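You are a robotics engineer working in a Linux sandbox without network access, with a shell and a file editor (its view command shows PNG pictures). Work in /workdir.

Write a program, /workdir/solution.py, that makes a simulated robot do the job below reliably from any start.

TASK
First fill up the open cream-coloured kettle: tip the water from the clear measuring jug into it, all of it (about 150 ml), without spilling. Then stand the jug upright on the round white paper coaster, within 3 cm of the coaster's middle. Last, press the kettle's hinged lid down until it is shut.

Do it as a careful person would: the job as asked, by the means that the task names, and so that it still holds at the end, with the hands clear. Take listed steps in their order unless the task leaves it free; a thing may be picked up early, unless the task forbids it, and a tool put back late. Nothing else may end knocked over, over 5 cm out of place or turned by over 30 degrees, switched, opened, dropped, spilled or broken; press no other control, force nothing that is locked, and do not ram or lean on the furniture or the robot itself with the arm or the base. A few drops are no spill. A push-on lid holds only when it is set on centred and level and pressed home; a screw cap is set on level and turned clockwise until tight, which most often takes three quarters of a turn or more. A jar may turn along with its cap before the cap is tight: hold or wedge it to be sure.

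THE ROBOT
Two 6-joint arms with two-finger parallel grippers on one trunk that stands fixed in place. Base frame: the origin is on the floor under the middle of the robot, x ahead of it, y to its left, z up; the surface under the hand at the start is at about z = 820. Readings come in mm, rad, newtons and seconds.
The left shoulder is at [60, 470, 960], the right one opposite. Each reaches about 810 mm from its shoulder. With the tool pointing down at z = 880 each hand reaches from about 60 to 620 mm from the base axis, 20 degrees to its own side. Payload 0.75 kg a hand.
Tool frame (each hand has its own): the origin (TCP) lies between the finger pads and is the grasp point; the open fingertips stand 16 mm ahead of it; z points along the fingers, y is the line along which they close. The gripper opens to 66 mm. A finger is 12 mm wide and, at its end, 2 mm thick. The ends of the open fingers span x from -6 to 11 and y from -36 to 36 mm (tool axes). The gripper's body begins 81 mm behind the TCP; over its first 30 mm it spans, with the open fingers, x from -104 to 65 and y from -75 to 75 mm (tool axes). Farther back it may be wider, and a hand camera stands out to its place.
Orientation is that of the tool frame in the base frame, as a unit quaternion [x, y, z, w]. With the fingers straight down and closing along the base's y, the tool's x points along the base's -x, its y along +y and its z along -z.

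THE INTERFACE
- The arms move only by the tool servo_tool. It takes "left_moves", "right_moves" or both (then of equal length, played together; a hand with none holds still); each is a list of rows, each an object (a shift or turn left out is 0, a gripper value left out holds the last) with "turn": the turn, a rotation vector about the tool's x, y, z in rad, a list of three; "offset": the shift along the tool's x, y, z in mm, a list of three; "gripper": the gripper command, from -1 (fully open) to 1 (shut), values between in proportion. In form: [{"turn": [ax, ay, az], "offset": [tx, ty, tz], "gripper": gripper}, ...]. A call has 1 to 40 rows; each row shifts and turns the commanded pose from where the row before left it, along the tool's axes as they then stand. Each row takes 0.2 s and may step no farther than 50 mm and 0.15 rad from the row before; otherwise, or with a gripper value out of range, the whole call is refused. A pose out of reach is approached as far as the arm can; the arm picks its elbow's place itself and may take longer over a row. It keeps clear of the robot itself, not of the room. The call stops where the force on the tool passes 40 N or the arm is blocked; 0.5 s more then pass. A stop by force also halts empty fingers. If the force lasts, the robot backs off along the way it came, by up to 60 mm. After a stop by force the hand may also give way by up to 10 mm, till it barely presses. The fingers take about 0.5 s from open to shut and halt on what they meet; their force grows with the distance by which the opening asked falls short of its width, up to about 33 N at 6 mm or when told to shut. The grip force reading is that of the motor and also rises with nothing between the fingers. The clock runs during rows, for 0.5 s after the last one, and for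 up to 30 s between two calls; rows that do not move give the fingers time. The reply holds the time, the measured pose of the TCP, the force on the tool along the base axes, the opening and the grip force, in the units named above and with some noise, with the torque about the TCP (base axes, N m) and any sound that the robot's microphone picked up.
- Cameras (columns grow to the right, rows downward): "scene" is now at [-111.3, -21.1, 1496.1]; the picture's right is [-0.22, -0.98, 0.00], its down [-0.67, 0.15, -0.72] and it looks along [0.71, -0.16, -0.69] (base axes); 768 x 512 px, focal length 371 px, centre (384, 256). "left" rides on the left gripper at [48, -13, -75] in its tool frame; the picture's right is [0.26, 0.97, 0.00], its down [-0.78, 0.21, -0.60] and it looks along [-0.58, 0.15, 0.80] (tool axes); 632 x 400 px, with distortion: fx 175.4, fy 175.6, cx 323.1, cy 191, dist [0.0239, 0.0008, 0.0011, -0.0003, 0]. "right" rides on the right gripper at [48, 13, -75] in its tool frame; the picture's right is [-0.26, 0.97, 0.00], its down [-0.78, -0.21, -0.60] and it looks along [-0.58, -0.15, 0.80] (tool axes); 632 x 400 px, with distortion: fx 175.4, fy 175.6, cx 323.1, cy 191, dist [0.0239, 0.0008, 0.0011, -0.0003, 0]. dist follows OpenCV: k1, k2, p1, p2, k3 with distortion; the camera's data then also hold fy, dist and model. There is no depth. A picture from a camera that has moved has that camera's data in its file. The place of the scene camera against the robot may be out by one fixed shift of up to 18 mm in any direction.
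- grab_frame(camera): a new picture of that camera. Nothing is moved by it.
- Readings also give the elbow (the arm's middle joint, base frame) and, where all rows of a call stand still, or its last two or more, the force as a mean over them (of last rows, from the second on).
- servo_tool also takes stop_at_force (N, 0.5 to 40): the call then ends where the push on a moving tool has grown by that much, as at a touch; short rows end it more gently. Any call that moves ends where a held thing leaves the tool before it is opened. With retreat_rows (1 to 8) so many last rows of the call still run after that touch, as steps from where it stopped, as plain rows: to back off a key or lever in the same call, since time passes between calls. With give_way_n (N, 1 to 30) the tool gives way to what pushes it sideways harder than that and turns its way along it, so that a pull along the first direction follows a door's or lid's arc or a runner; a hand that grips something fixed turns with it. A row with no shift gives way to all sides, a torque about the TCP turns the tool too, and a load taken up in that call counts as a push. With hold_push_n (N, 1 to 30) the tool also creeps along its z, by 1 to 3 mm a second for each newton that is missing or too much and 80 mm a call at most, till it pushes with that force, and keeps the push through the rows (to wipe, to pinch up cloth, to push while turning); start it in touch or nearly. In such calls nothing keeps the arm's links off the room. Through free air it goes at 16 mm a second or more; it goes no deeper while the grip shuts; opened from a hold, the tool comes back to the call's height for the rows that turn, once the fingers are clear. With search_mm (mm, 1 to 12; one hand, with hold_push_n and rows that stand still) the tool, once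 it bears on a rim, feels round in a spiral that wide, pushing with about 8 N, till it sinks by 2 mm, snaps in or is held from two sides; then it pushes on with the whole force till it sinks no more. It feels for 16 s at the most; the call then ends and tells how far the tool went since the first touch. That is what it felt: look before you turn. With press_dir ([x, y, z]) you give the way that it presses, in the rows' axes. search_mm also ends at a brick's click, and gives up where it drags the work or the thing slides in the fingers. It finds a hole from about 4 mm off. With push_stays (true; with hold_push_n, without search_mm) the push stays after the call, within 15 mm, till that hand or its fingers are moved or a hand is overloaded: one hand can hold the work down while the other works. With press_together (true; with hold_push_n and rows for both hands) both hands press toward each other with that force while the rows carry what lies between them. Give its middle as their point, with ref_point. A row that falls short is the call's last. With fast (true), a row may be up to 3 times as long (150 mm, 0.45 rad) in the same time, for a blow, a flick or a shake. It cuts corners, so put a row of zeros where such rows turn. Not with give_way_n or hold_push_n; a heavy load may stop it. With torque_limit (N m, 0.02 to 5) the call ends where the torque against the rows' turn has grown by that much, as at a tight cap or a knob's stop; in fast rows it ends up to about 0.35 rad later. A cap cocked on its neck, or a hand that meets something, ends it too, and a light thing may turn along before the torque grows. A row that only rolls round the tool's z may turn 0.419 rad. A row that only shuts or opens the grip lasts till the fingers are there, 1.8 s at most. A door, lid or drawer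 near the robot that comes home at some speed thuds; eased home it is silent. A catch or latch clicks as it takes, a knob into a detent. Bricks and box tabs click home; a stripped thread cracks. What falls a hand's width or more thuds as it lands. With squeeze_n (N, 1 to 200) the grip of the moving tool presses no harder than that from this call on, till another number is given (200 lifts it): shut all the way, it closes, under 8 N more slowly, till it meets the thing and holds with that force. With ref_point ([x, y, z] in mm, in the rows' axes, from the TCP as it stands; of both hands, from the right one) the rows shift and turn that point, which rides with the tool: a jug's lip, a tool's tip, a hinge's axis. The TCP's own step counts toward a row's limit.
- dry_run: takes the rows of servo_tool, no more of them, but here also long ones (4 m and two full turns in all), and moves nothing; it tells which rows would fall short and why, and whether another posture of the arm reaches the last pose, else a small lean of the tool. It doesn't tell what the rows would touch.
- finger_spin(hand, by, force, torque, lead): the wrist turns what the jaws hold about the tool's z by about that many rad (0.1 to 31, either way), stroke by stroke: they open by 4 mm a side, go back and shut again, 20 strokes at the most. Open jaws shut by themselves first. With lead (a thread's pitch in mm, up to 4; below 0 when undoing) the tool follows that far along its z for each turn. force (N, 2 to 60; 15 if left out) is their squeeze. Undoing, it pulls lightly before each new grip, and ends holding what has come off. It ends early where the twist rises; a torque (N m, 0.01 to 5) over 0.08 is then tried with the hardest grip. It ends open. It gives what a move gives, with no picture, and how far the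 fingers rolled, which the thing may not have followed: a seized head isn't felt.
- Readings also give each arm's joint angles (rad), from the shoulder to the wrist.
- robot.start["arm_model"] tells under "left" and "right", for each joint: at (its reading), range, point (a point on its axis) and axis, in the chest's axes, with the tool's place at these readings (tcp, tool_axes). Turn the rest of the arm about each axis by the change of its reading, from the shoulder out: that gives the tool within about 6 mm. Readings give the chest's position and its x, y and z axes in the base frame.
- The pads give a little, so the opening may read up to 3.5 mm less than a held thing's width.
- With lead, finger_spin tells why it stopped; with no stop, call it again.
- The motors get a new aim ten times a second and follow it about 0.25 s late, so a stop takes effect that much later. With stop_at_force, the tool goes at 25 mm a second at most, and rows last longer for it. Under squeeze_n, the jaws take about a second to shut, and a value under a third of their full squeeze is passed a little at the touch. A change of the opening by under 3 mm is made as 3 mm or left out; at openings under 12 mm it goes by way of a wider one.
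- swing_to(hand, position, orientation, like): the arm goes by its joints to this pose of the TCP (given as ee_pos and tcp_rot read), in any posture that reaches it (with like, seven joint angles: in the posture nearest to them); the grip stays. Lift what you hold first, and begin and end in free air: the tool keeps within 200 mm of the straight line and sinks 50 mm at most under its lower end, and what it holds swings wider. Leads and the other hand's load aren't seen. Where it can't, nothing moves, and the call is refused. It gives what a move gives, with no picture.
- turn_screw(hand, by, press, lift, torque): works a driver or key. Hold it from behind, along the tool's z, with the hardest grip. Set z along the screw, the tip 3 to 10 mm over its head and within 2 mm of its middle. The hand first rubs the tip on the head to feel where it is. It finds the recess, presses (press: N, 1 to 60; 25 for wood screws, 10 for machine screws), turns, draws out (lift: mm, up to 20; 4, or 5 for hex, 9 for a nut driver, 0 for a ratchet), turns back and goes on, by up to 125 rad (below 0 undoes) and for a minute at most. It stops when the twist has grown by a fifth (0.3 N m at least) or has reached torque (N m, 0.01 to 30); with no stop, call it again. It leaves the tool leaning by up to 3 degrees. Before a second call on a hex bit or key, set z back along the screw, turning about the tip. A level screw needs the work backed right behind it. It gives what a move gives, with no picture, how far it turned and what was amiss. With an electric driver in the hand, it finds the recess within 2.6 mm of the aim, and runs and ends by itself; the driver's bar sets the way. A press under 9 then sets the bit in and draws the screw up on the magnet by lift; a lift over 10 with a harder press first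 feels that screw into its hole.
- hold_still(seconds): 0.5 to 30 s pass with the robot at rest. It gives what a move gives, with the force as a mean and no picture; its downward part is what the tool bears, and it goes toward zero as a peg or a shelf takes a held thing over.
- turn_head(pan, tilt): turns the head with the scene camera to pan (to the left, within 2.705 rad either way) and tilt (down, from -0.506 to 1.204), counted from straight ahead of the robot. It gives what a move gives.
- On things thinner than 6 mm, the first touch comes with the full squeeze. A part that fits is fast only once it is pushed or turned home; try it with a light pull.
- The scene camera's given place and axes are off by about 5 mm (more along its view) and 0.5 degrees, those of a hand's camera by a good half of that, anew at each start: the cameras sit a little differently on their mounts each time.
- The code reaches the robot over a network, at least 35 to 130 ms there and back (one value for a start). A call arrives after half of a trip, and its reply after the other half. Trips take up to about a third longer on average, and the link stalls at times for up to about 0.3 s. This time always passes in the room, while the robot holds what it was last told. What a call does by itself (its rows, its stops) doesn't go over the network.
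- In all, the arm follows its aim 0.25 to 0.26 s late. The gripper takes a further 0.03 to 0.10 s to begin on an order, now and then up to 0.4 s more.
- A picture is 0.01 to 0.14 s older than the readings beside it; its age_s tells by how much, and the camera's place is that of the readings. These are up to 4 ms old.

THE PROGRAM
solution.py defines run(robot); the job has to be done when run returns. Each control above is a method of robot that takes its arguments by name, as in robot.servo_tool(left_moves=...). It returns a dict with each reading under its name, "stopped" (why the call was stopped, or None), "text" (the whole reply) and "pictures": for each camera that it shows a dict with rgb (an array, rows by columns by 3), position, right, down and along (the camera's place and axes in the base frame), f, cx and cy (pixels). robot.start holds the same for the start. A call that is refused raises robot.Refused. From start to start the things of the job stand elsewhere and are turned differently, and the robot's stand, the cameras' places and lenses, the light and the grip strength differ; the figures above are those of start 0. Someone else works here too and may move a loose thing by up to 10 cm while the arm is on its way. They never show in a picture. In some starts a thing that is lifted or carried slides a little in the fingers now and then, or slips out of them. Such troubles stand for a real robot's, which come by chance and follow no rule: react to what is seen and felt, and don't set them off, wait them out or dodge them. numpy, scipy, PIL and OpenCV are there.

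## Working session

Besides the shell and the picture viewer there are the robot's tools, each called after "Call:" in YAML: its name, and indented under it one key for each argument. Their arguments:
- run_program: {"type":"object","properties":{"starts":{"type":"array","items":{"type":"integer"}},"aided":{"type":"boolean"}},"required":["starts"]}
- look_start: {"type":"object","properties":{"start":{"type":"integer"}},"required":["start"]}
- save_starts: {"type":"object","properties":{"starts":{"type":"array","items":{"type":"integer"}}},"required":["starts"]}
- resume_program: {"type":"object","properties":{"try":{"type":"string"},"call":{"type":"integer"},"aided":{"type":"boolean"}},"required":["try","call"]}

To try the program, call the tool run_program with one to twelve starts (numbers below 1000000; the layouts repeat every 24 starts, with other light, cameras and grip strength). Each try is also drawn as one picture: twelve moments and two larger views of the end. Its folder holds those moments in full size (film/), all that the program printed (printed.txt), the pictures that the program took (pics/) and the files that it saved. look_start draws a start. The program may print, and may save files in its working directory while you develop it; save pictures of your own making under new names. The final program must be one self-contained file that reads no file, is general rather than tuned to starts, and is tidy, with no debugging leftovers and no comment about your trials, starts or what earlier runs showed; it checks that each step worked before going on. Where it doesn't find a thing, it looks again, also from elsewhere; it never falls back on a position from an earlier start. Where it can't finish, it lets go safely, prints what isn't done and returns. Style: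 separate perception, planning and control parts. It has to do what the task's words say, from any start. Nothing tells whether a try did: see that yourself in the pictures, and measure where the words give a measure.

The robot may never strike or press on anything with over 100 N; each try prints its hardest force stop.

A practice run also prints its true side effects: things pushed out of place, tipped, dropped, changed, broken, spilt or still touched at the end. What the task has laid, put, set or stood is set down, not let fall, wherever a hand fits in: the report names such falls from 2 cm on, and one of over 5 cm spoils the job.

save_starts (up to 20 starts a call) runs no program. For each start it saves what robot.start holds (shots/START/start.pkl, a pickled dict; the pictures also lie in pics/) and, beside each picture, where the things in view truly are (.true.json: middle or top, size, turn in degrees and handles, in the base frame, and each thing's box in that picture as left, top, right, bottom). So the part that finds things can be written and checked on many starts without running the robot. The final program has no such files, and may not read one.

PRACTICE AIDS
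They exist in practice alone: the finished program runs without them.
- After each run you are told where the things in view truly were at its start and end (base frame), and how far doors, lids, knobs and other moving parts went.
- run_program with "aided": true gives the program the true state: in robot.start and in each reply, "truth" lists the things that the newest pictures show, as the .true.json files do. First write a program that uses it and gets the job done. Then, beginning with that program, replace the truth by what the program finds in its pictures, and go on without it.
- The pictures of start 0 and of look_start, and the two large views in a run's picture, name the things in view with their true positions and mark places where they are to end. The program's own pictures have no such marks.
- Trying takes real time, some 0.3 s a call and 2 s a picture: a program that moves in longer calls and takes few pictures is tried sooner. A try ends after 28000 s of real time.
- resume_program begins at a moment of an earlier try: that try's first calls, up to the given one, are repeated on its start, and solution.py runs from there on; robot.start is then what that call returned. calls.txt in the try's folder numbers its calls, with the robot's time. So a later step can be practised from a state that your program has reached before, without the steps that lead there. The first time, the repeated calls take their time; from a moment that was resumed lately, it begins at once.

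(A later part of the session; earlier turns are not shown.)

```bash
cd /workdir && cat src/d_plan.py
```

```text
# ======================================================================================
# Planning: the arm
# ======================================================================================

HANDS = ("left", "right")
SHOULDER = {"left": np.array([60.0, 470.0, 960.0]), "right": np.array([60.0, -470.0, 960.0])}
UPPER_ARM, FOREARM, HAND, ELBOW_CRANK = 305.8, 300.0, 200.0, 0.196
JOINT_LOW = np.array([-3.05, -1.81, 0.03, -3.05, -1.83, -3.05])
JOINT_HIGH = np.array([3.05, 1.22, 3.10, 3.05, 2.19, 3.05])
WRIST_TO_TOOL = shift([HAND, 0, 0]) @ turn(1, np.pi / 2)

# Balls (x, y, z, radius) that cover the hand, in the tool frame, and points that cover the jug.
FINGER_BALLS = np.array([(0, side * y, z, r) for side in (-1, 1)
                         for y, z, r in ((19, 10, 7), (24, -15, 12), (30, -45, 20))], float)
BODY_BALLS = np.array([(x, y, -93, 17) for x in (-17, 17) for y in (-60, -30, 0, 30, 60)]
                      + [(-80, 0, -108, 30), (-48, 0, -115, 20), (50, 13, -85, 17), (50, -13, -85, 17),
                         (0, 0, -130, 38), (0, 0, -165, 38), (0, 0, -200, 42)], float)
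JUG_POINTS = np.concatenate([wall_points(JUG, np.arange(n) * 2 * np.pi / n, np.full(n, z))
                             for z, n in ((0, 10), (45, 10), (90, 10), (120, 12), (JUG.height, 20))])


def other(hand):
    return HANDS[hand == "left"]


def tool_pose(hand, q):
    """Forward kinematics; q is waist, shoulder, elbow, forearm roll, wrist pitch and tool roll."""
    waist, shoulder, elbow, roll, pitch, spin = np.moveaxis(q, -1, 0)
    return (shift(SHOULDER[hand]) @ turn(2, waist) @ turn(1, shoulder + ELBOW_CRANK - np.pi / 2)
            @ shift([UPPER_ARM, 0, 0]) @ turn(1, elbow - ELBOW_CRANK) @ shift([FOREARM, 0, 0])
            @ turn(0, roll) @ turn(1, pitch) @ turn(0, spin) @ WRIST_TO_TOOL)


def posture(hand, tool):
    """Inverse kinematics, elbow up: the joint angles, the elbow's place and the shoulder-to-wrist span."""
    wrist = tool @ inverse(WRIST_TO_TOOL)
    v = place(wrist) - SHOULDER[hand]
    span = norm(v)
    bend = np.arccos(np.clip((span ** 2 - UPPER_ARM ** 2 - FOREARM ** 2) / (2 * UPPER_ARM * FOREARM), -1, 1))
    waist = np.arctan2(v[..., 1], v[..., 0])
    slope = (np.arctan2(np.hypot(v[..., 0], v[..., 1]), v[..., 2])
             - np.arctan2(FOREARM * np.sin(bend), UPPER_ARM + FOREARM * np.cos(bend)))
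    m = turn(1, np.pi / 2 - slope - bend) @ turn(2, -waist) @ wrist
    q = np.stack([waist, slope - ELBOW_CRANK, bend + ELBOW_CRANK, np.arctan2(m[..., 1, 0], -m[..., 2, 0]),
                  np.arccos(np.clip(m[..., 0, 0], -1, 1)), np.arctan2(m[..., 0, 1], m[..., 0, 2])], -1)
    elbow = SHOULDER[hand] + UPPER_ARM * (np.sin(slope)[..., None] * toward(waist) + np.cos(slope)[..., None] * UP)
    return q, elbow, span


def about_shoulder(hand, tools, angles):
    """Tool poses after the shoulder has been lowered by these angles."""
    axes = toward(posture(hand, tools)[0][..., 0] + np.pi / 2) * np.asarray(angles)[..., None]
    return shift(SHOULDER[hand]) @ twist(np.concatenate([0 * axes, axes], -1)) @ shift(-SHOULDER[hand]) @ tools


def joint_room(hand, tool):
    """Room is a margin on a common scale: 1 and more is easy, below 0 is impossible."""
    q, _, span = posture(hand, tool)
    to_limit = np.minimum(q - JOINT_LOW, JOINT_HIGH - q).min(-1)
    return np.minimum.reduce([(597 - span) / 22, (to_limit - 0.05) / 0.2, (q[..., 4] - 0.2) / 0.25])


def gap_room(gap):
    return (gap - 3) / 22


def arm_balls(hand, tool):
    """Middles and radii of balls that cover the fingers, the hand and the forearm, in that order."""
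    balls = np.concatenate([FINGER_BALLS, BODY_BALLS])
    wrist = place(tool) - HAND * tool[..., :3, 2]
    share = np.array([0.15, 0.3, 0.45, 0.6, 0.8, 1.0])[:, None]
    forearm = wrist[..., None, :] + share * (posture(hand, tool)[1] - wrist)[..., None, :]
    return np.concatenate([apply(tool, balls[:, :3]), forearm], -2), np.r_[balls[:, 3], np.full(len(share), 42.0)]


def from_balls(points, middles, radii):
    gap = np.inf
    for middle, radius in zip(middles, radii):
        gap = np.minimum(gap, norm(points - middle) - radius)
    return gap


class Space:
    """What one arm has to keep clear of: kettle, mugs, counter, trunk, and any poses of the jug and of the other arm."""

    def __init__(self, hand, world, jugs=(), other_tools=()):
        self.hand, self.world, self.jugs = hand, world, jugs
        self.kettle, self.opening, self.mugs = world.kettle, world.opening, world.mugs
        self.other_arms = [arm_balls(other(hand), tool) for tool in other_tools]

    def from_things(self, points):
        local = apply(inverse(self.kettle), points)
        gaps = [from_kettle_body(local), from_lid(local, self.opening)]
        gaps += [from_jug(apply(inverse(jug), points)) for jug in self.jugs]
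        gaps += [from_wall(points - mug, MUG) for mug in self.mugs]
        gaps += [from_balls(points, middles[1::3], radii[1::3] + 45) for middles, radii in self.other_arms]
        return np.minimum.reduce(gaps)

    def room(self, tool, held=None, gripping=None):
        """Room at tool poses; held is the tool's pose in the jug it carries, gripping the jug it is taking."""
        balls, radii = arm_balls(self.hand, tool)
        trunk = np.hypot(balls[..., 0] + 120, balls[..., 1]) - 90
        gap = np.minimum.reduce([self.from_things(balls), balls[..., 2] - COUNTER - 8, trunk]) - radii
        if gripping is not None:
            n = len(FINGER_BALLS)
            to_jug = from_jug(apply(inverse(gripping), balls[..., n:, :])) - radii[n:] + 18
            gap[..., n:] = np.minimum(gap[..., n:], to_jug)
        gap = gap.min(-1)
        if held is not None:
            points = apply(tool @ inverse(held), JUG_POINTS)
            gap = np.minimum(gap, np.minimum(self.from_things(points), points[..., 2] - COUNTER).min(-1))
        return np.minimum(joint_room(self.hand, tool), gap_room(gap))

    def search_path(self, start, end, spread, to_tool, held=None, bounds=None):
        """Bend the straight way from start to end until it has room. Returns the tool's path and its least room."""
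        rng = np.random.default_rng(0)
        middle = np.array([start + (end - start) / 3, start + (end - start) * 2 / 3])
        spread = np.array([spread, spread], float)
        best = middle
        for _ in range(6):
            controls = middle + spread * rng.normal(size=(70, 2, len(start))) * rng.uniform(0.2, 1.2, (70, 1, 1))
            controls[0] = best
            if bounds is not None:
                controls = np.clip(controls, *bounds)
            paths = to_tool(bezier(start, controls, end))
            room = self.room(paths, held)
            strides = np.abs(np.diff(posture(self.hand, paths)[0], axis=1))
            room[:, 1:] = np.minimum(room[:, 1:], (0.9 - strides.max(-1)) / 0.3)
            length = norm(np.diff(place(paths), axis=1)).sum(1) + 60 * strides.sum((1, 2))
            wanted = np.minimum(1.4, np.minimum(room[0, 0], room[0, -1]) + 4 * np.sin(np.linspace(0, np.pi, room.shape[1])))
            short = np.maximum(wanted - room, 0)
            order = np.argsort((short ** 2).sum(1) + 5 * short.max(1) + length / 400)
            best, middle = controls[order[0]], controls[order[:7]].mean(0)
            spread = 0.5 * spread + 0.6 * controls[order[:7]].std(0)
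            if short[order[0]].max() < 0.15:
                break
        return paths[order[0]], room[order[0], 2:-1].min()

    def free_path(self, start, end):
        """A way for the empty hand, planned in the joints."""
        a, b = posture(self.hand, start)[0], posture(self.hand, end)[0]
        return self.search_path(a, b, [0.3, 0.5, 0.4, 0.3, 0.4, 0.2], lambda q: tool_pose(self.hand, q))

    def carry_path(self, held, start, end):
        """A way for the held jug between two of its poses that never tips it farther than it is at one of them."""
        pivot = shift(place(held))
        a, b = (np.r_[place(jug @ pivot), jug_angles(jug)] for jug in (start, end))
        bounds = (np.array([-np.inf, -np.inf, min(a[2], b[2]), -np.inf, -0.1, -0.35]),
                  np.array([np.inf, np.inf, np.inf, np.inf, max(a[4], b[4], 0.1), 0.35]))

        def to_tool(v):
            return shift(v[..., :3]) @ turn(2, v[..., 3]) @ turn(1, v[..., 4]) @ turn(0, v[..., 5]) @ inverse(pivot) @ held

        swing = wrap(b[3] - a[3])
        found = []
        for swing in [swing] + [swing - 2 * np.pi * np.sign(swing)] * int(abs(swing) > 2.3):
            b[3] = a[3] + swing
            found.append(self.search_path(a, b, [110, 110, 130, 0.4, 0.3, 0.12], to_tool, held, bounds))
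        return max(found, key=lambda path_and_room: path_and_room[1])


def jug_angles(jug):
    """Heading, tip toward the spout and sideways roll; good for any tip."""
    side = jug[:3, 1]
    yaw, roll = np.arctan2(-side[0], side[1]), np.arcsin(side[2])
    rest = turn(2, -yaw) @ jug @ turn(0, -roll)
    tip = np.arctan2(rest[0, 2], rest[0, 0])
    return yaw, tip, np.arctan2(*(turn(1, -tip) @ turn(2, -yaw) @ jug)[[2, 1], 1])


def bezier(start, controls, end, count=20):
    t = np.linspace(0, 1, count)[:, None]
    return ((1 - t) ** 3 * start + 3 * t * (1 - t) ** 2 * controls[:, None, 0]
            + 3 * t ** 2 * (1 - t) * controls[:, None, 1] + t ** 3 * end)


# ======================================================================================
# Planning: grips, pour and hand-overs
# ======================================================================================

Grip = namedtuple("Grip", "pose on_handle cost")       # pose: the tool in the jug's frame
Pour = namedtuple("Pour", "azimuth lip margin")        # lip: its place in the kettle's frame
Move = namedtuple("Move", "hand grip target")          # take the jug and stand it at target

APPROACH, LIFT = 65.0, 40.0
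POUR_START, POUR_END = 45 * DEG, 103 * DEG
STREAM_SPEED, STREAM_RADIUS = 300.0, 8.0
HAND_OVER_COST, EXTRA_MOVE_COST, HOPELESS = 0.15, 0.4, -3.0

HANDLE_GRIPS = [Grip(shift([HANDLE_X, 0, 101 - dip / 6]) @ pointing(side * np.pi / 2, dip * DEG, roll)
                     @ shift([0, 0, 8]), True, cost)
                for side in (-1, 1) for roll in (0, np.pi) for dip, cost in ((2, 0.1), (12, 0), (25, 0.05), (40, 0.25))]
RIM_GRIPS = [Grip(turn(2, at * DEG) @ shift([JUG.top - 2, 0, JUG.height - 14]) @ turn(1, 4 * DEG)
                  @ pointing(-np.pi / 2, (90 + slant) * DEG, roll), False, 0.5 + abs(slant) / 200)
             for at in (-130, -95, -60, 60, 95, 130) for slant in (-30, 0, 30) for roll in (0, np.pi)]


def grip_poses(grips):
    return np.array([grip.pose for grip in grips])


def take_room(space, jugs, grips):
    """Room for taking (or leaving) standing jugs with each of the grips: jugs x grips."""
    jugs = jugs[..., None, None, :, :]
    tools = jugs @ grip_poses(grips)[:, None] @ shift(vec(0, 0, [0, -APPROACH / 2, -APPROACH]))
    lifted = shift(LIFT * UP) @ tools[..., 0, :, :]
    return np.minimum(space.room(tools, gripping=jugs).min(-1), joint_room(space.hand, lifted))


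def plan_stand_off(space, jug, grip):
    """A tool pose short of the grip, from which the hand's camera shows the whole jug."""
    back, up = np.array(list(itertools.product((125, 105, 85, APPROACH), (0, 30, 60)))).T
    tools = shift(up[:, None] * UP) @ jug @ grip.pose @ shift(vec(0, 0, -back))
    return tools[(np.minimum(space.room(tools), 1.2) + back / 150 - up / 300).argmax()]


def pour_poses(kettle, azimuth, lip, tips):
    """The jug's poses at these tips; its lip starts higher, so that its belly clears the kettle's rim."""
    rise = np.interp(tips, [45 * DEG, 62 * DEG, 80 * DEG], [30, 12, 0])
    rise = np.maximum(rise - np.maximum(lip[..., None, 2] - KETTLE.height - 40, 0), 0)
    lips = apply(kettle, lip[..., None, :] + rise[..., None] * UP)
    return shift(lips) @ turn(2, azimuth) @ turn(1, tips) @ shift(-JUG_LIP)


POUR_TIPS = np.array([POUR_START, 60 * DEG, 75 * DEG, 90 * DEG, POUR_END])


def pour_options(kettle):
    """For each direction, the place for the lip that leaves most margin to the lid and to the mouth's edge."""
    lips = np.array(list(itertools.product(np.arange(0, 41, 5.0), np.arange(-20, 21, 5.0),
                                           KETTLE.height + np.array([30, 42, 55, 70]))))
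    fall = lips[:, 2] - KETTLE.height
    options = []
    for relative in np.arange(80, 281, 10) * DEG:
        points = apply(pour_poses(np.eye(4), relative, lips, POUR_TIPS), JUG_POINTS)
        gap = np.minimum(from_kettle_body(points), from_lid(points)).min((-1, -2))
        landing = lips + STREAM_SPEED * np.sqrt(2 * (fall + 10) / 9810)[:, None] * toward(relative)
        inside = KETTLE_MOUTH - STREAM_RADIUS - np.maximum(norm(lips[:, :2]), norm(landing[:, :2]))
        margin = np.minimum(gap, inside) - 0.03 * fall
        best = margin.argmax()
        options.append(Pour(heading(kettle) + relative, lips[best], margin[best]))
    return options


def pour_worth(space, options, grips):
    """How good it is to pour with each grip in each of the ways: grips x options."""
    jugs = np.array([pour_poses(space.kettle, o.azimuth, o.lip, POUR_TIPS) for o in options])
    tools = jugs[None] @ grip_poses(grips)[:, None, None]
    strides = np.abs(np.diff(posture(space.hand, tools)[0], axis=2)).max((-1, -2))
    room = np.minimum(space.room(tools).min(-1), (1.2 - strides) / 0.4)
    return joined(room, np.array([(o.margin - 8) / 20 for o in options]))


def way_to_pour(space, grip, jug, pour):
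    start = pour_poses(space.kettle, pour.azimuth, pour.lip, POUR_TIPS)[0]
    return space.carry_path(grip.pose, jug, start)


def first_that_holds(ranked, true_worth, tries=8):
    """Check (hoped worth, choice) pairs, best first, until no unchecked one can beat the best checked."""
    best = (HOPELESS, None)
    for hoped, choice in sorted(ranked, key=lambda pair: -pair[0])[:tries]:
        if hoped < best[0] + 0.08:
            break
        best = max(best, (hoped + joined(true_worth(choice) + 0.2) - 1, choice), key=lambda pair: pair[0])
    return best


def joined(*rooms):
    """The worth of steps that all have to work: each tight one takes some off, an impossible one spoils it."""
    return 1 - sum(np.maximum(1 - r, 0) ** 2 + 10 * (r < 0) for r in rooms)


def costs(grips):
    return np.array([grip.cost for grip in grips])


def standing_poses(world):
    """The jug on each free spot in every heading, where it is well clear of the kettle."""
    yaws = np.arange(24) * 15 * DEG
    poses = standing(world.spots[:, None, 0], world.spots[:, None, 1], yaws[None, :], COUNTER).reshape(-1, 4, 4)
    points = np.concatenate([JUG_POINTS[::2], [(HANDLE_X, 0, 40), (HANDLE_X, 0, 130)]])
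    return poses[from_kettle_body(apply(inverse(world.kettle) @ poses, points)).min(-1) > 25]


def move_effort(jug, targets):
    return norm(place(targets) - place(jug)) / 1500 + np.abs(wrap(heading(targets) - heading(jug))) / 25


def carry_room(space, grip, start, end):
    lift = shift(LIFT * UP)
    return space.carry_path(grip.pose, lift @ start, lift @ end)[1]


def best_move(spaces, jug, targets, worth_there):
    """The best Move of the standing jug to one of the targets; worth_there(hand, grips) is targets x grips."""
    grips, ranked = HANDLE_GRIPS + RIM_GRIPS, []
    for hand, space in spaces.items():
        here = take_room(space, jug, grips)
        usable = [grip for grip, room in zip(grips, here) if room > 0]
        if usable:
            worth = (worth_there(hand, usable) + joined(here[here > 0]) - 1 - costs(usable)
                     - move_effort(jug, targets)[:, None])
            ranked += [(worth[t, g], Move(hand, usable[g], targets[t]))
                       for g in range(len(usable)) for t in np.argsort(-worth[:, g])[:2]]
    return first_that_holds(ranked, lambda move: carry_room(spaces[move.hand], move.grip, jug, move.target), 14)


def best_stopover(spaces, jug, targets, worth):
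    """The best Move to one of these poses on the counter, from which the job goes on with the given worth."""
    keep = np.argsort(move_effort(jug, targets) - worth)[:50]
    targets, worth = targets[keep], worth[keep] - EXTRA_MOVE_COST
    return best_move(spaces, jug, targets, lambda hand, grips:
                     worth[:, None] + joined(take_room(spaces[hand], targets, grips)) - 1)


def plan_pour(world):
    """A Move without target, to pour with; or one that brings the jug to where it can be poured from; or None."""
    jug, spaces = world.jug, {hand: Space(hand, world) for hand in HANDS}
    options = pour_options(world.kettle)
    pouring, ranked = {}, []
    for hand, cost in zip(HANDS, (0, HAND_OVER_COST)):
        pouring[hand] = pour_worth(spaces[hand], options, HANDLE_GRIPS) - costs(HANDLE_GRIPS)[:, None] - cost
        worth = pouring[hand] + joined(take_room(spaces[hand], jug, HANDLE_GRIPS))[:, None] - 1
        ranked += [(worth[g, o], (hand, HANDLE_GRIPS[g], options[o]))
                   for g in range(len(HANDLE_GRIPS)) for o in np.argsort(-worth[g])[:2]]
    direct, choice = first_that_holds(ranked, lambda c: way_to_pour(spaces[c[0]], c[1], shift(LIFT * UP) @ jug, c[2])[1])
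    if direct < 1 - EXTRA_MOVE_COST - HAND_OVER_COST - 0.15:
        targets = standing_poses(world)
        worth = np.full(len(targets), -np.inf)
        for hand in HANDS:
            by_grip = pouring[hand].max(1)
            good = np.argsort(-by_grip)[:6]
            there = joined(take_room(spaces[hand], targets, [HANDLE_GRIPS[i] for i in good])) - 1
            worth = np.maximum(worth, (there + by_grip[good]).max(1))
        staged, move = best_stopover(spaces, jug, targets, worth)
        if staged > direct:
            return move
    return choice and Move(choice[0], choice[1], None)


def choose_pour(space, grip, jug):
    """The best way to pour from the jug in the hand, or None."""
    options = pour_options(space.kettle)
    worth = pour_worth(space, options, [grip])[0]
    return first_that_holds(list(zip(worth, options)), lambda pour: way_to_pour(space, grip, jug, pour)[1])[1]


def on_coaster(world):
    return world.coaster @ turn(2, np.arange(36) * 10 * DEG)


def coaster_worth(space, grips):
    """For each heading on the coaster and each grip; the hand had better stay on the robot's side of it."""
    targets = on_coaster(space.world)
    ahead = place(targets[:, None] @ grip_poses(grips) @ shift([0, 0, -100]))[..., 0] - place(space.world.coaster)[0]
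    return joined(take_room(space, targets, grips)) - np.maximum(ahead + 90, 0) / 150


def plan_onto_coaster(space, grip, jug):
    """The pose on the coaster for the jug in this hand, or None if the hand does not get there with ease."""
    targets = on_coaster(space.world)
    worth = coaster_worth(space, [grip])[:, 0] - move_effort(jug, targets) / 3
    worth, target = first_that_holds(list(zip(worth, targets)), lambda target: carry_room(space, grip, jug, target))
    return target if worth > 0 else None


def plan_hand_over(space, grip, jug):
    """A pose on the counter for the jug in this hand, if possible one from which the other hand can go on; or None."""
    world = space.world
    helper = Space(other(space.hand), world)
    targets = standing_poses(world)
    worth = joined(take_room(space, targets, [grip])[:, 0]) - norm(place(targets) - world.spots[0]) / 1500
    keep = np.argsort(-worth)[:120]
    targets, worth = targets[keep], worth[keep] - move_effort(jug, targets[keep]) / 3
    grips = HANDLE_GRIPS + RIM_GRIPS[::3]
    onward = 1 if world.coaster is None else coaster_worth(helper, grips).max(0)
    worth += np.maximum((joined(take_room(helper, targets, grips)) + onward - costs(grips)).max(1) - 2, -1.5)
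    return first_that_holds(list(zip(worth, targets)), lambda target: carry_room(space, grip, jug, target), 20)[1]


def plan_to_coaster(world):
    """A Move that stands the jug on the coaster, or else one that brings it within the other hand's reach; or None."""
    if world.coaster is None:
        return None
    spaces = {hand: Space(hand, world) for hand in HANDS}
    move = best_move(spaces, world.jug, on_coaster(world), lambda hand, grips: coaster_worth(spaces[hand], grips))[1]
    if move is None:
        targets = standing_poses(world)
        worth = np.max([(joined(take_room(space, targets, HANDLE_GRIPS)) - 1
                         + coaster_worth(space, HANDLE_GRIPS).max(0)).max(1) for space in spaces.values()], 0)
        move = best_stopover(spaces, world.jug, targets, worth)[1]
    return move


# ======================================================================================
# Planning: the lid and places to look from
# ======================================================================================

FINGERTIP = 16.0
PUSH_RADIUS, PUSH_SIDE, LID_TOP, LID_HOVER = 80.0, 30.0, 8.0, 45.0
PUSH_ANGLES = np.array([108, 95, 82, 70, 55, 40, 25, 12, 0]) * DEG


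def lid_push_poses(kettle, orientation, side, openings):
    """Tool poses with the shut fingers' tips on the lid, beside its knob, at these openings of the lid."""
    tips = place(kettle @ lid_frame(openings) @ shift([PUSH_RADIUS, side * PUSH_SIDE, LID_TOP]))
    return shift(tips) @ orientation @ shift([0, 0, -FINGERTIP])


def plan_lid(world, tools):
    """A hand and its tool's poses for pushing the lid shut, or None."""
    kettle = world.kettle
    angles = itertools.product(np.arange(-180, 180, 15), (45, 55, 65, 78), (0, 90, 180, -90))
    azimuth, dip, roll = np.array(list(angles)).T * DEG
    orientations = pointing(azimuth, dip, roll)
    count, ranked = len(FINGER_BALLS), []
    for hand, side in itertools.product(HANDS, (-1, 1)):
        poses = lid_push_poses(kettle, orientations[:, None], side, PUSH_ANGLES)
        balls, radii = arm_balls(hand, poses)
        local = apply(inverse(kettle), balls)
        gap = from_kettle_body(local[..., count:, :]) - radii[count:]
        for i, angle in enumerate(PUSH_ANGLES):
            gap[:, i] = np.minimum(gap[:, i], from_lid(local[:, i, count:], min(angle, LID_OPEN)) - radii[count:])
        shaft = apply(inverse(kettle) @ poses[:, 0], vec(0, 0, [10, -15, -40]))
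        shaft_gap = (from_lid(shaft) - [6, 10, 18]).min(-1)
        room = np.minimum(joint_room(hand, poses), gap_room(gap.min(-1))).min(-1)
        worth = joined(room - 0.3, gap_room(shaft_gap) + 0.2) - np.cos(dip) / 2 - np.abs(roll) / 30
        ranked += [(worth[i], (hand, poses[i])) for i in np.argsort(-worth)[:4]]

    def way_room(choice):
        hand, poses = choice
        return Space(hand, world, [world.jug], [tools[other(hand)]]).free_path(tools[hand], shift(LID_HOVER * UP) @ poses[0])[1]

    return first_that_holds(ranked, way_room)[1]


HAND_CAMERA = np.array([48.0, 0.0, -75.0])
KETTLE_POINTS = np.concatenate([wall_points(KETTLE, ROUND[:-1:6], np.full(10, z)) for z in (10, 100, KETTLE.height)])


def plan_vantage(space, tool, field, points, liking):
    """A pose for the empty hand whose camera shows the points, or None; liking(tools, sights) adds to their worth."""
    middle = (points.min(0) + points.max(0)) / 2
    azimuth, dip, distance = np.array(list(itertools.product(np.arange(24) * 15 * DEG, (0.2, 0.5, 0.8, 1.1), (270, 350)))).T
    roll, nod = np.array(list(itertools.product(np.arange(-3, 5) * 45 * DEG, (0.14, 0.35, 0.55)))).T
    sights = pointing(azimuth, dip)[:, :3, 2]
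    eyes = middle - distance[:, None] * sights
    tools = shift(eyes)[:, None] @ pointing(azimuth[:, None], dip[:, None], roll) @ turn(1, nod) @ shift(-HAND_CAMERA)
    rays = points[:, None] + np.arange(30, 210, 18.0)[:, None] * unit(eyes[:, None] - points)[:, :, None]
    gap = from_lid(apply(inverse(space.kettle), rays), space.opening)
    for middles, radii in space.other_arms:
        gap = np.minimum(gap, from_balls(rays, middles, radii))
    shown = (field(tools, points) & (gap.min(-1) > 8)[:, None]).mean(-1)
    balls, radii = arm_balls(space.hand, tools)
    over_clutter = gap_room((balls[..., 2] - radii).min(-1) - COUNTER - 75)
    worth = (joined(space.room(tools) - 0.5, over_clutter) + 3 * (shown - 1) + liking(tools, sights[:, None])
             - (distance[:, None] - 270) / 800).ravel()
    ranked = [(worth[i] - worth.max(), tools.reshape(-1, 4, 4)[i]) for i in np.argsort(-worth)[:12]]
    return first_that_holds(ranked, lambda goal: space.free_path(tool, goal)[1], 12)[1]


def plan_pour_vantage(space, tool, field, jug, scene_eye):
    """A vantage on kettle and jug across the scene camera's line of sight, and out of its way."""
    def liking(tools, sights):
        in_the_way = from_segment(arm_balls(space.hand, tools)[0], scene_eye, mouth).min(-1)
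        return norm(np.cross(sights, unit(mouth - scene_eye))) - np.maximum(1 - in_the_way / 160, 0)

    mouth = place(space.kettle) + KETTLE.height * UP
    points = np.concatenate([apply(space.kettle, KETTLE_POINTS), apply(jug, JUG_POINTS[::2])])
    return plan_vantage(space, tool, field, points, liking)


def plan_vantage_behind(space, tool, field, thing, scene_eye):
    """A vantage, from as high up as may be, on a thing and on the counter that it hides from the scene camera."""
    away = unit((place(thing) - scene_eye) * [1, 1, 0])
    points = np.concatenate([apply(thing, JUG_POINTS[::6]), place(thing) + 150 * away + square(50, 50)])
    return plan_vantage(space, tool, field, points, lambda _, sights: -sights[..., 2] + (sights @ away < 0.3))


def plan_lid_vantage(space, tool, field, push):
    """A vantage on the kettle in much the posture of the push, so that the arm is off in much the same way."""
    def liking(tools, _):
        return -norm((posture(space.hand, tools)[0] - posture(space.hand, push)[0]) * [1, 1, 1, 0.7, 0.7, 0.4])

    return plan_vantage(space, tool, field, apply(space.kettle, KETTLE_POINTS), liking)
```

```bash
cd /workdir && cat src/e_ctrl.py
```

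```text
# ======================================================================================
# Control
# ======================================================================================

# How far the shoulder hangs below its aim while it rises and while it sinks, in rad for each mm of reach.
RISING_LAG, SINKING_LAG = 7.5e-5, 1e-5
# How far the readings tend to be off: by each joint, by the like in like postures, and by the same shift in all.
JOINT_DOUBT = np.array([0.6, 0.3, 0.3, 2.0, 1.0, 3.0]) * DEG
LOCAL_DOUBT = np.repeat([5.0, 2 * DEG], 3)
COMMON_DOUBT = np.repeat([6.0, 0.0], 3)


class Trouble(Exception):
    """A step did not work."""


class Slipped(Trouble):
    """The jug has left the hand."""


def resample(path, speed, spin):
    """Poses 0.2 s apart along a path, starting and ending gently."""
    steps = untwist(inverse(path[:-1]) @ path[1:])
    effort = np.r_[0, np.cumsum(np.maximum(norm(steps[:, :3]) / speed, norm(steps[:, 3:]) / spin) + 1e-6)]
    count = int(np.ceil(effort[-1] / 0.2)) + 2
    pace = np.minimum(np.minimum(np.arange(1, count + 1), np.arange(count, 0, -1)), 3)
    at = np.interp(np.cumsum(pace) / pace.sum() * effort[-1], effort, np.arange(len(path)))
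    index = np.minimum(at.astype(int), len(path) - 2)
    return path[index] @ twist(steps[index] * (at - index)[:, None])


def likely_error(hand, sightings, q):
    """The error of the tool's reading in the posture q, by Gaussian regression on (posture, error) pairs."""
    def effects(posture_now):
        tool = tool_pose(hand, posture_now)
        return np.transpose([gap_between(tool, bent) for bent in tool_pose(hand, posture_now + np.diag(JOINT_DOUBT))])

    def covariance(a, b):
        return effects(a) @ effects(b).T + np.diag(LOCAL_DOUBT ** 2 * np.exp(-norm(a - b) / 1.2) + COMMON_DOUBT ** 2)

    postures, errors = zip(*sightings)
    among = np.block([[covariance(a, b) for b in postures] for a in postures])
    noise = np.diag(np.tile(0.3 * LOCAL_DOUBT, len(postures)) ** 2)
    return np.hstack([covariance(q, b) for b in postures]) @ np.linalg.solve(among + noise, np.concatenate(errors))


class Rig:
    """The robot's arms, head and cameras.

    A soft arm trails its aim (the lag), and its tool lies somewhat off its reading (the error, which pictures tell)."""

    def __init__(self, robot):
        self.robot, self.state = robot, robot.start
        self.aim = {hand: self.reading(hand) for hand in HANDS}
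        self.home = dict(self.aim)
        self.error = {hand: np.zeros(6) for hand in HANDS}
        self.sightings = {hand: [] for hand in HANDS}
        self.clicks = 0

    def reading(self, hand):
        pose = shift(self.state[hand + "_ee_pos"])
        pose[:3, :3] = Rotation.from_quat(self.state[hand + "_tcp_rot"]).as_matrix()
        return pose

    def tool(self, hand):
        return nudged(self.reading(hand), self.error[hand])

    def believe(self, hand, tool):
        self.error[hand], q = gap_between(self.reading(hand), tool), posture(hand, self.reading(hand))[0]
        self.sightings[hand] = [pair for pair in self.sightings[hand] if norm(pair[0] - q) > 0.4] + [(q, self.error[hand])]

    def lag(self, hand):
        return gap_between(self.reading(hand), self.aim[hand])

    def width(self, hand):
        return self.state[hand + "_grip_width"]

    def picture(self, camera):
        return self.robot.grab_frame(camera=camera)["pictures"][camera]

    def wait(self, seconds):
        self.state = self.robot.hold_still(seconds=seconds)

    def turn_head(self, pan, tilt):
        self.state = self.robot.turn_head(pan=pan, tilt=tilt)

    def play(self, hand, aims, opening=None, **options):
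        """Send aims, one a row; raises Trouble where the arm is stopped."""
        for first in range(0, len(aims), 40):
            part = aims[first:first + 40]
            steps = untwist(inverse(np.concatenate([self.aim[hand][None], part[:-1]])) @ part)
            rows = [{"offset": step[:3].tolist(), "turn": step[3:].tolist()} for step in steps]
            if opening is not None:
                rows[0]["gripper"] = float(np.clip(1 - opening / 33, -1, 1))
            try:
                self.state = self.robot.servo_tool(**{hand + "_moves": rows}, **options)
            except self.robot.Refused as why:
                raise Trouble(f"a move of the {hand} arm was refused: {why}")
            self.clicks += "click" in self.state["text"]
            fell_short = "out of reach" in self.state["text"]
            self.aim[hand] = self.reading(hand) if fell_short or self.state["stopped"] else part[-1]
            if self.state["stopped"]:
                raise (Slipped if "left the tool" in self.state["stopped"] else Trouble)(self.state["stopped"])
            if fell_short:
                return

    def follow(self, hand, path, speed, spin, fine=True, opening=None):
        """Lead the tool from where it is along the path.

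        The aims allow for the shoulder's friction. A fine move keeps the lag and the error that the arm has now;
        on any other they fade to what is to be expected at the end."""
        path = np.concatenate([self.tool(hand)[None], np.reshape(path, (-1, 4, 4))])
        poses = np.concatenate([path[:1], resample(path, speed, spin), path[-1:]])
        error = self.error[hand]
        if self.sightings[hand] and not fine:
            self.error[hand] = likely_error(hand, self.sightings[hand], posture(hand, path[-1])[0])
        poses = nudged(poses, -np.linspace(error, self.error[hand], len(poses)))
        shoulder = posture(hand, poses)[0][:, 1]
        now = posture(hand, self.aim[hand])[0][1] - shoulder[0]
        leads = [now, now]
        for change, reach in zip(np.diff(shoulder), norm((place(poses[1:]) - SHOULDER[hand])[:, :2])):
            rising, sinking = -RISING_LAG * reach, -SINKING_LAG * reach
            if fine:
                rising, sinking = min(rising, now), max(sinking, min(now, 0.005))
            leads.append(leads[-1] if abs(change) < 3e-4 else rising if change < 0 else sinking)
        rest = gap_between(about_shoulder(hand, poses[0], now), self.aim[hand])
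        share = np.linspace(1, fine, len(poses))[1:, None]
        self.play(hand, nudged(about_shoulder(hand, poses[1:], np.convolve(leads, np.ones(3) / 3, "valid")), share * rest), opening)

    def miss(self, hand, goal):
        """How far the tool is from the goal; a turn counts by what it does 100 mm away."""
        return norm(gap_between(self.tool(hand), goal) * [1, 1, 1, 100, 100, 100])

    def reach(self, hand, goal, within, tries=3):
        """Move straight to a goal near by, correcting the aim until the tool is there."""
        for _ in range(tries):
            if self.miss(hand, goal) > within:
                self.follow(hand, goal, 60, 0.3)

    def step_down(self, hand, by):
        """Lower the aim, so that the tool sinks or presses harder. Returns how far it sank."""
        before = place(self.reading(hand))[2]
        self.play(hand, blend(self.aim[hand], shift(-by * UP) @ self.aim[hand], 2))
        return before - place(self.reading(hand))[2]

    def set_fingers(self, hand, opening):
        self.play(hand, np.array([self.aim[hand]] * 4), opening)
```

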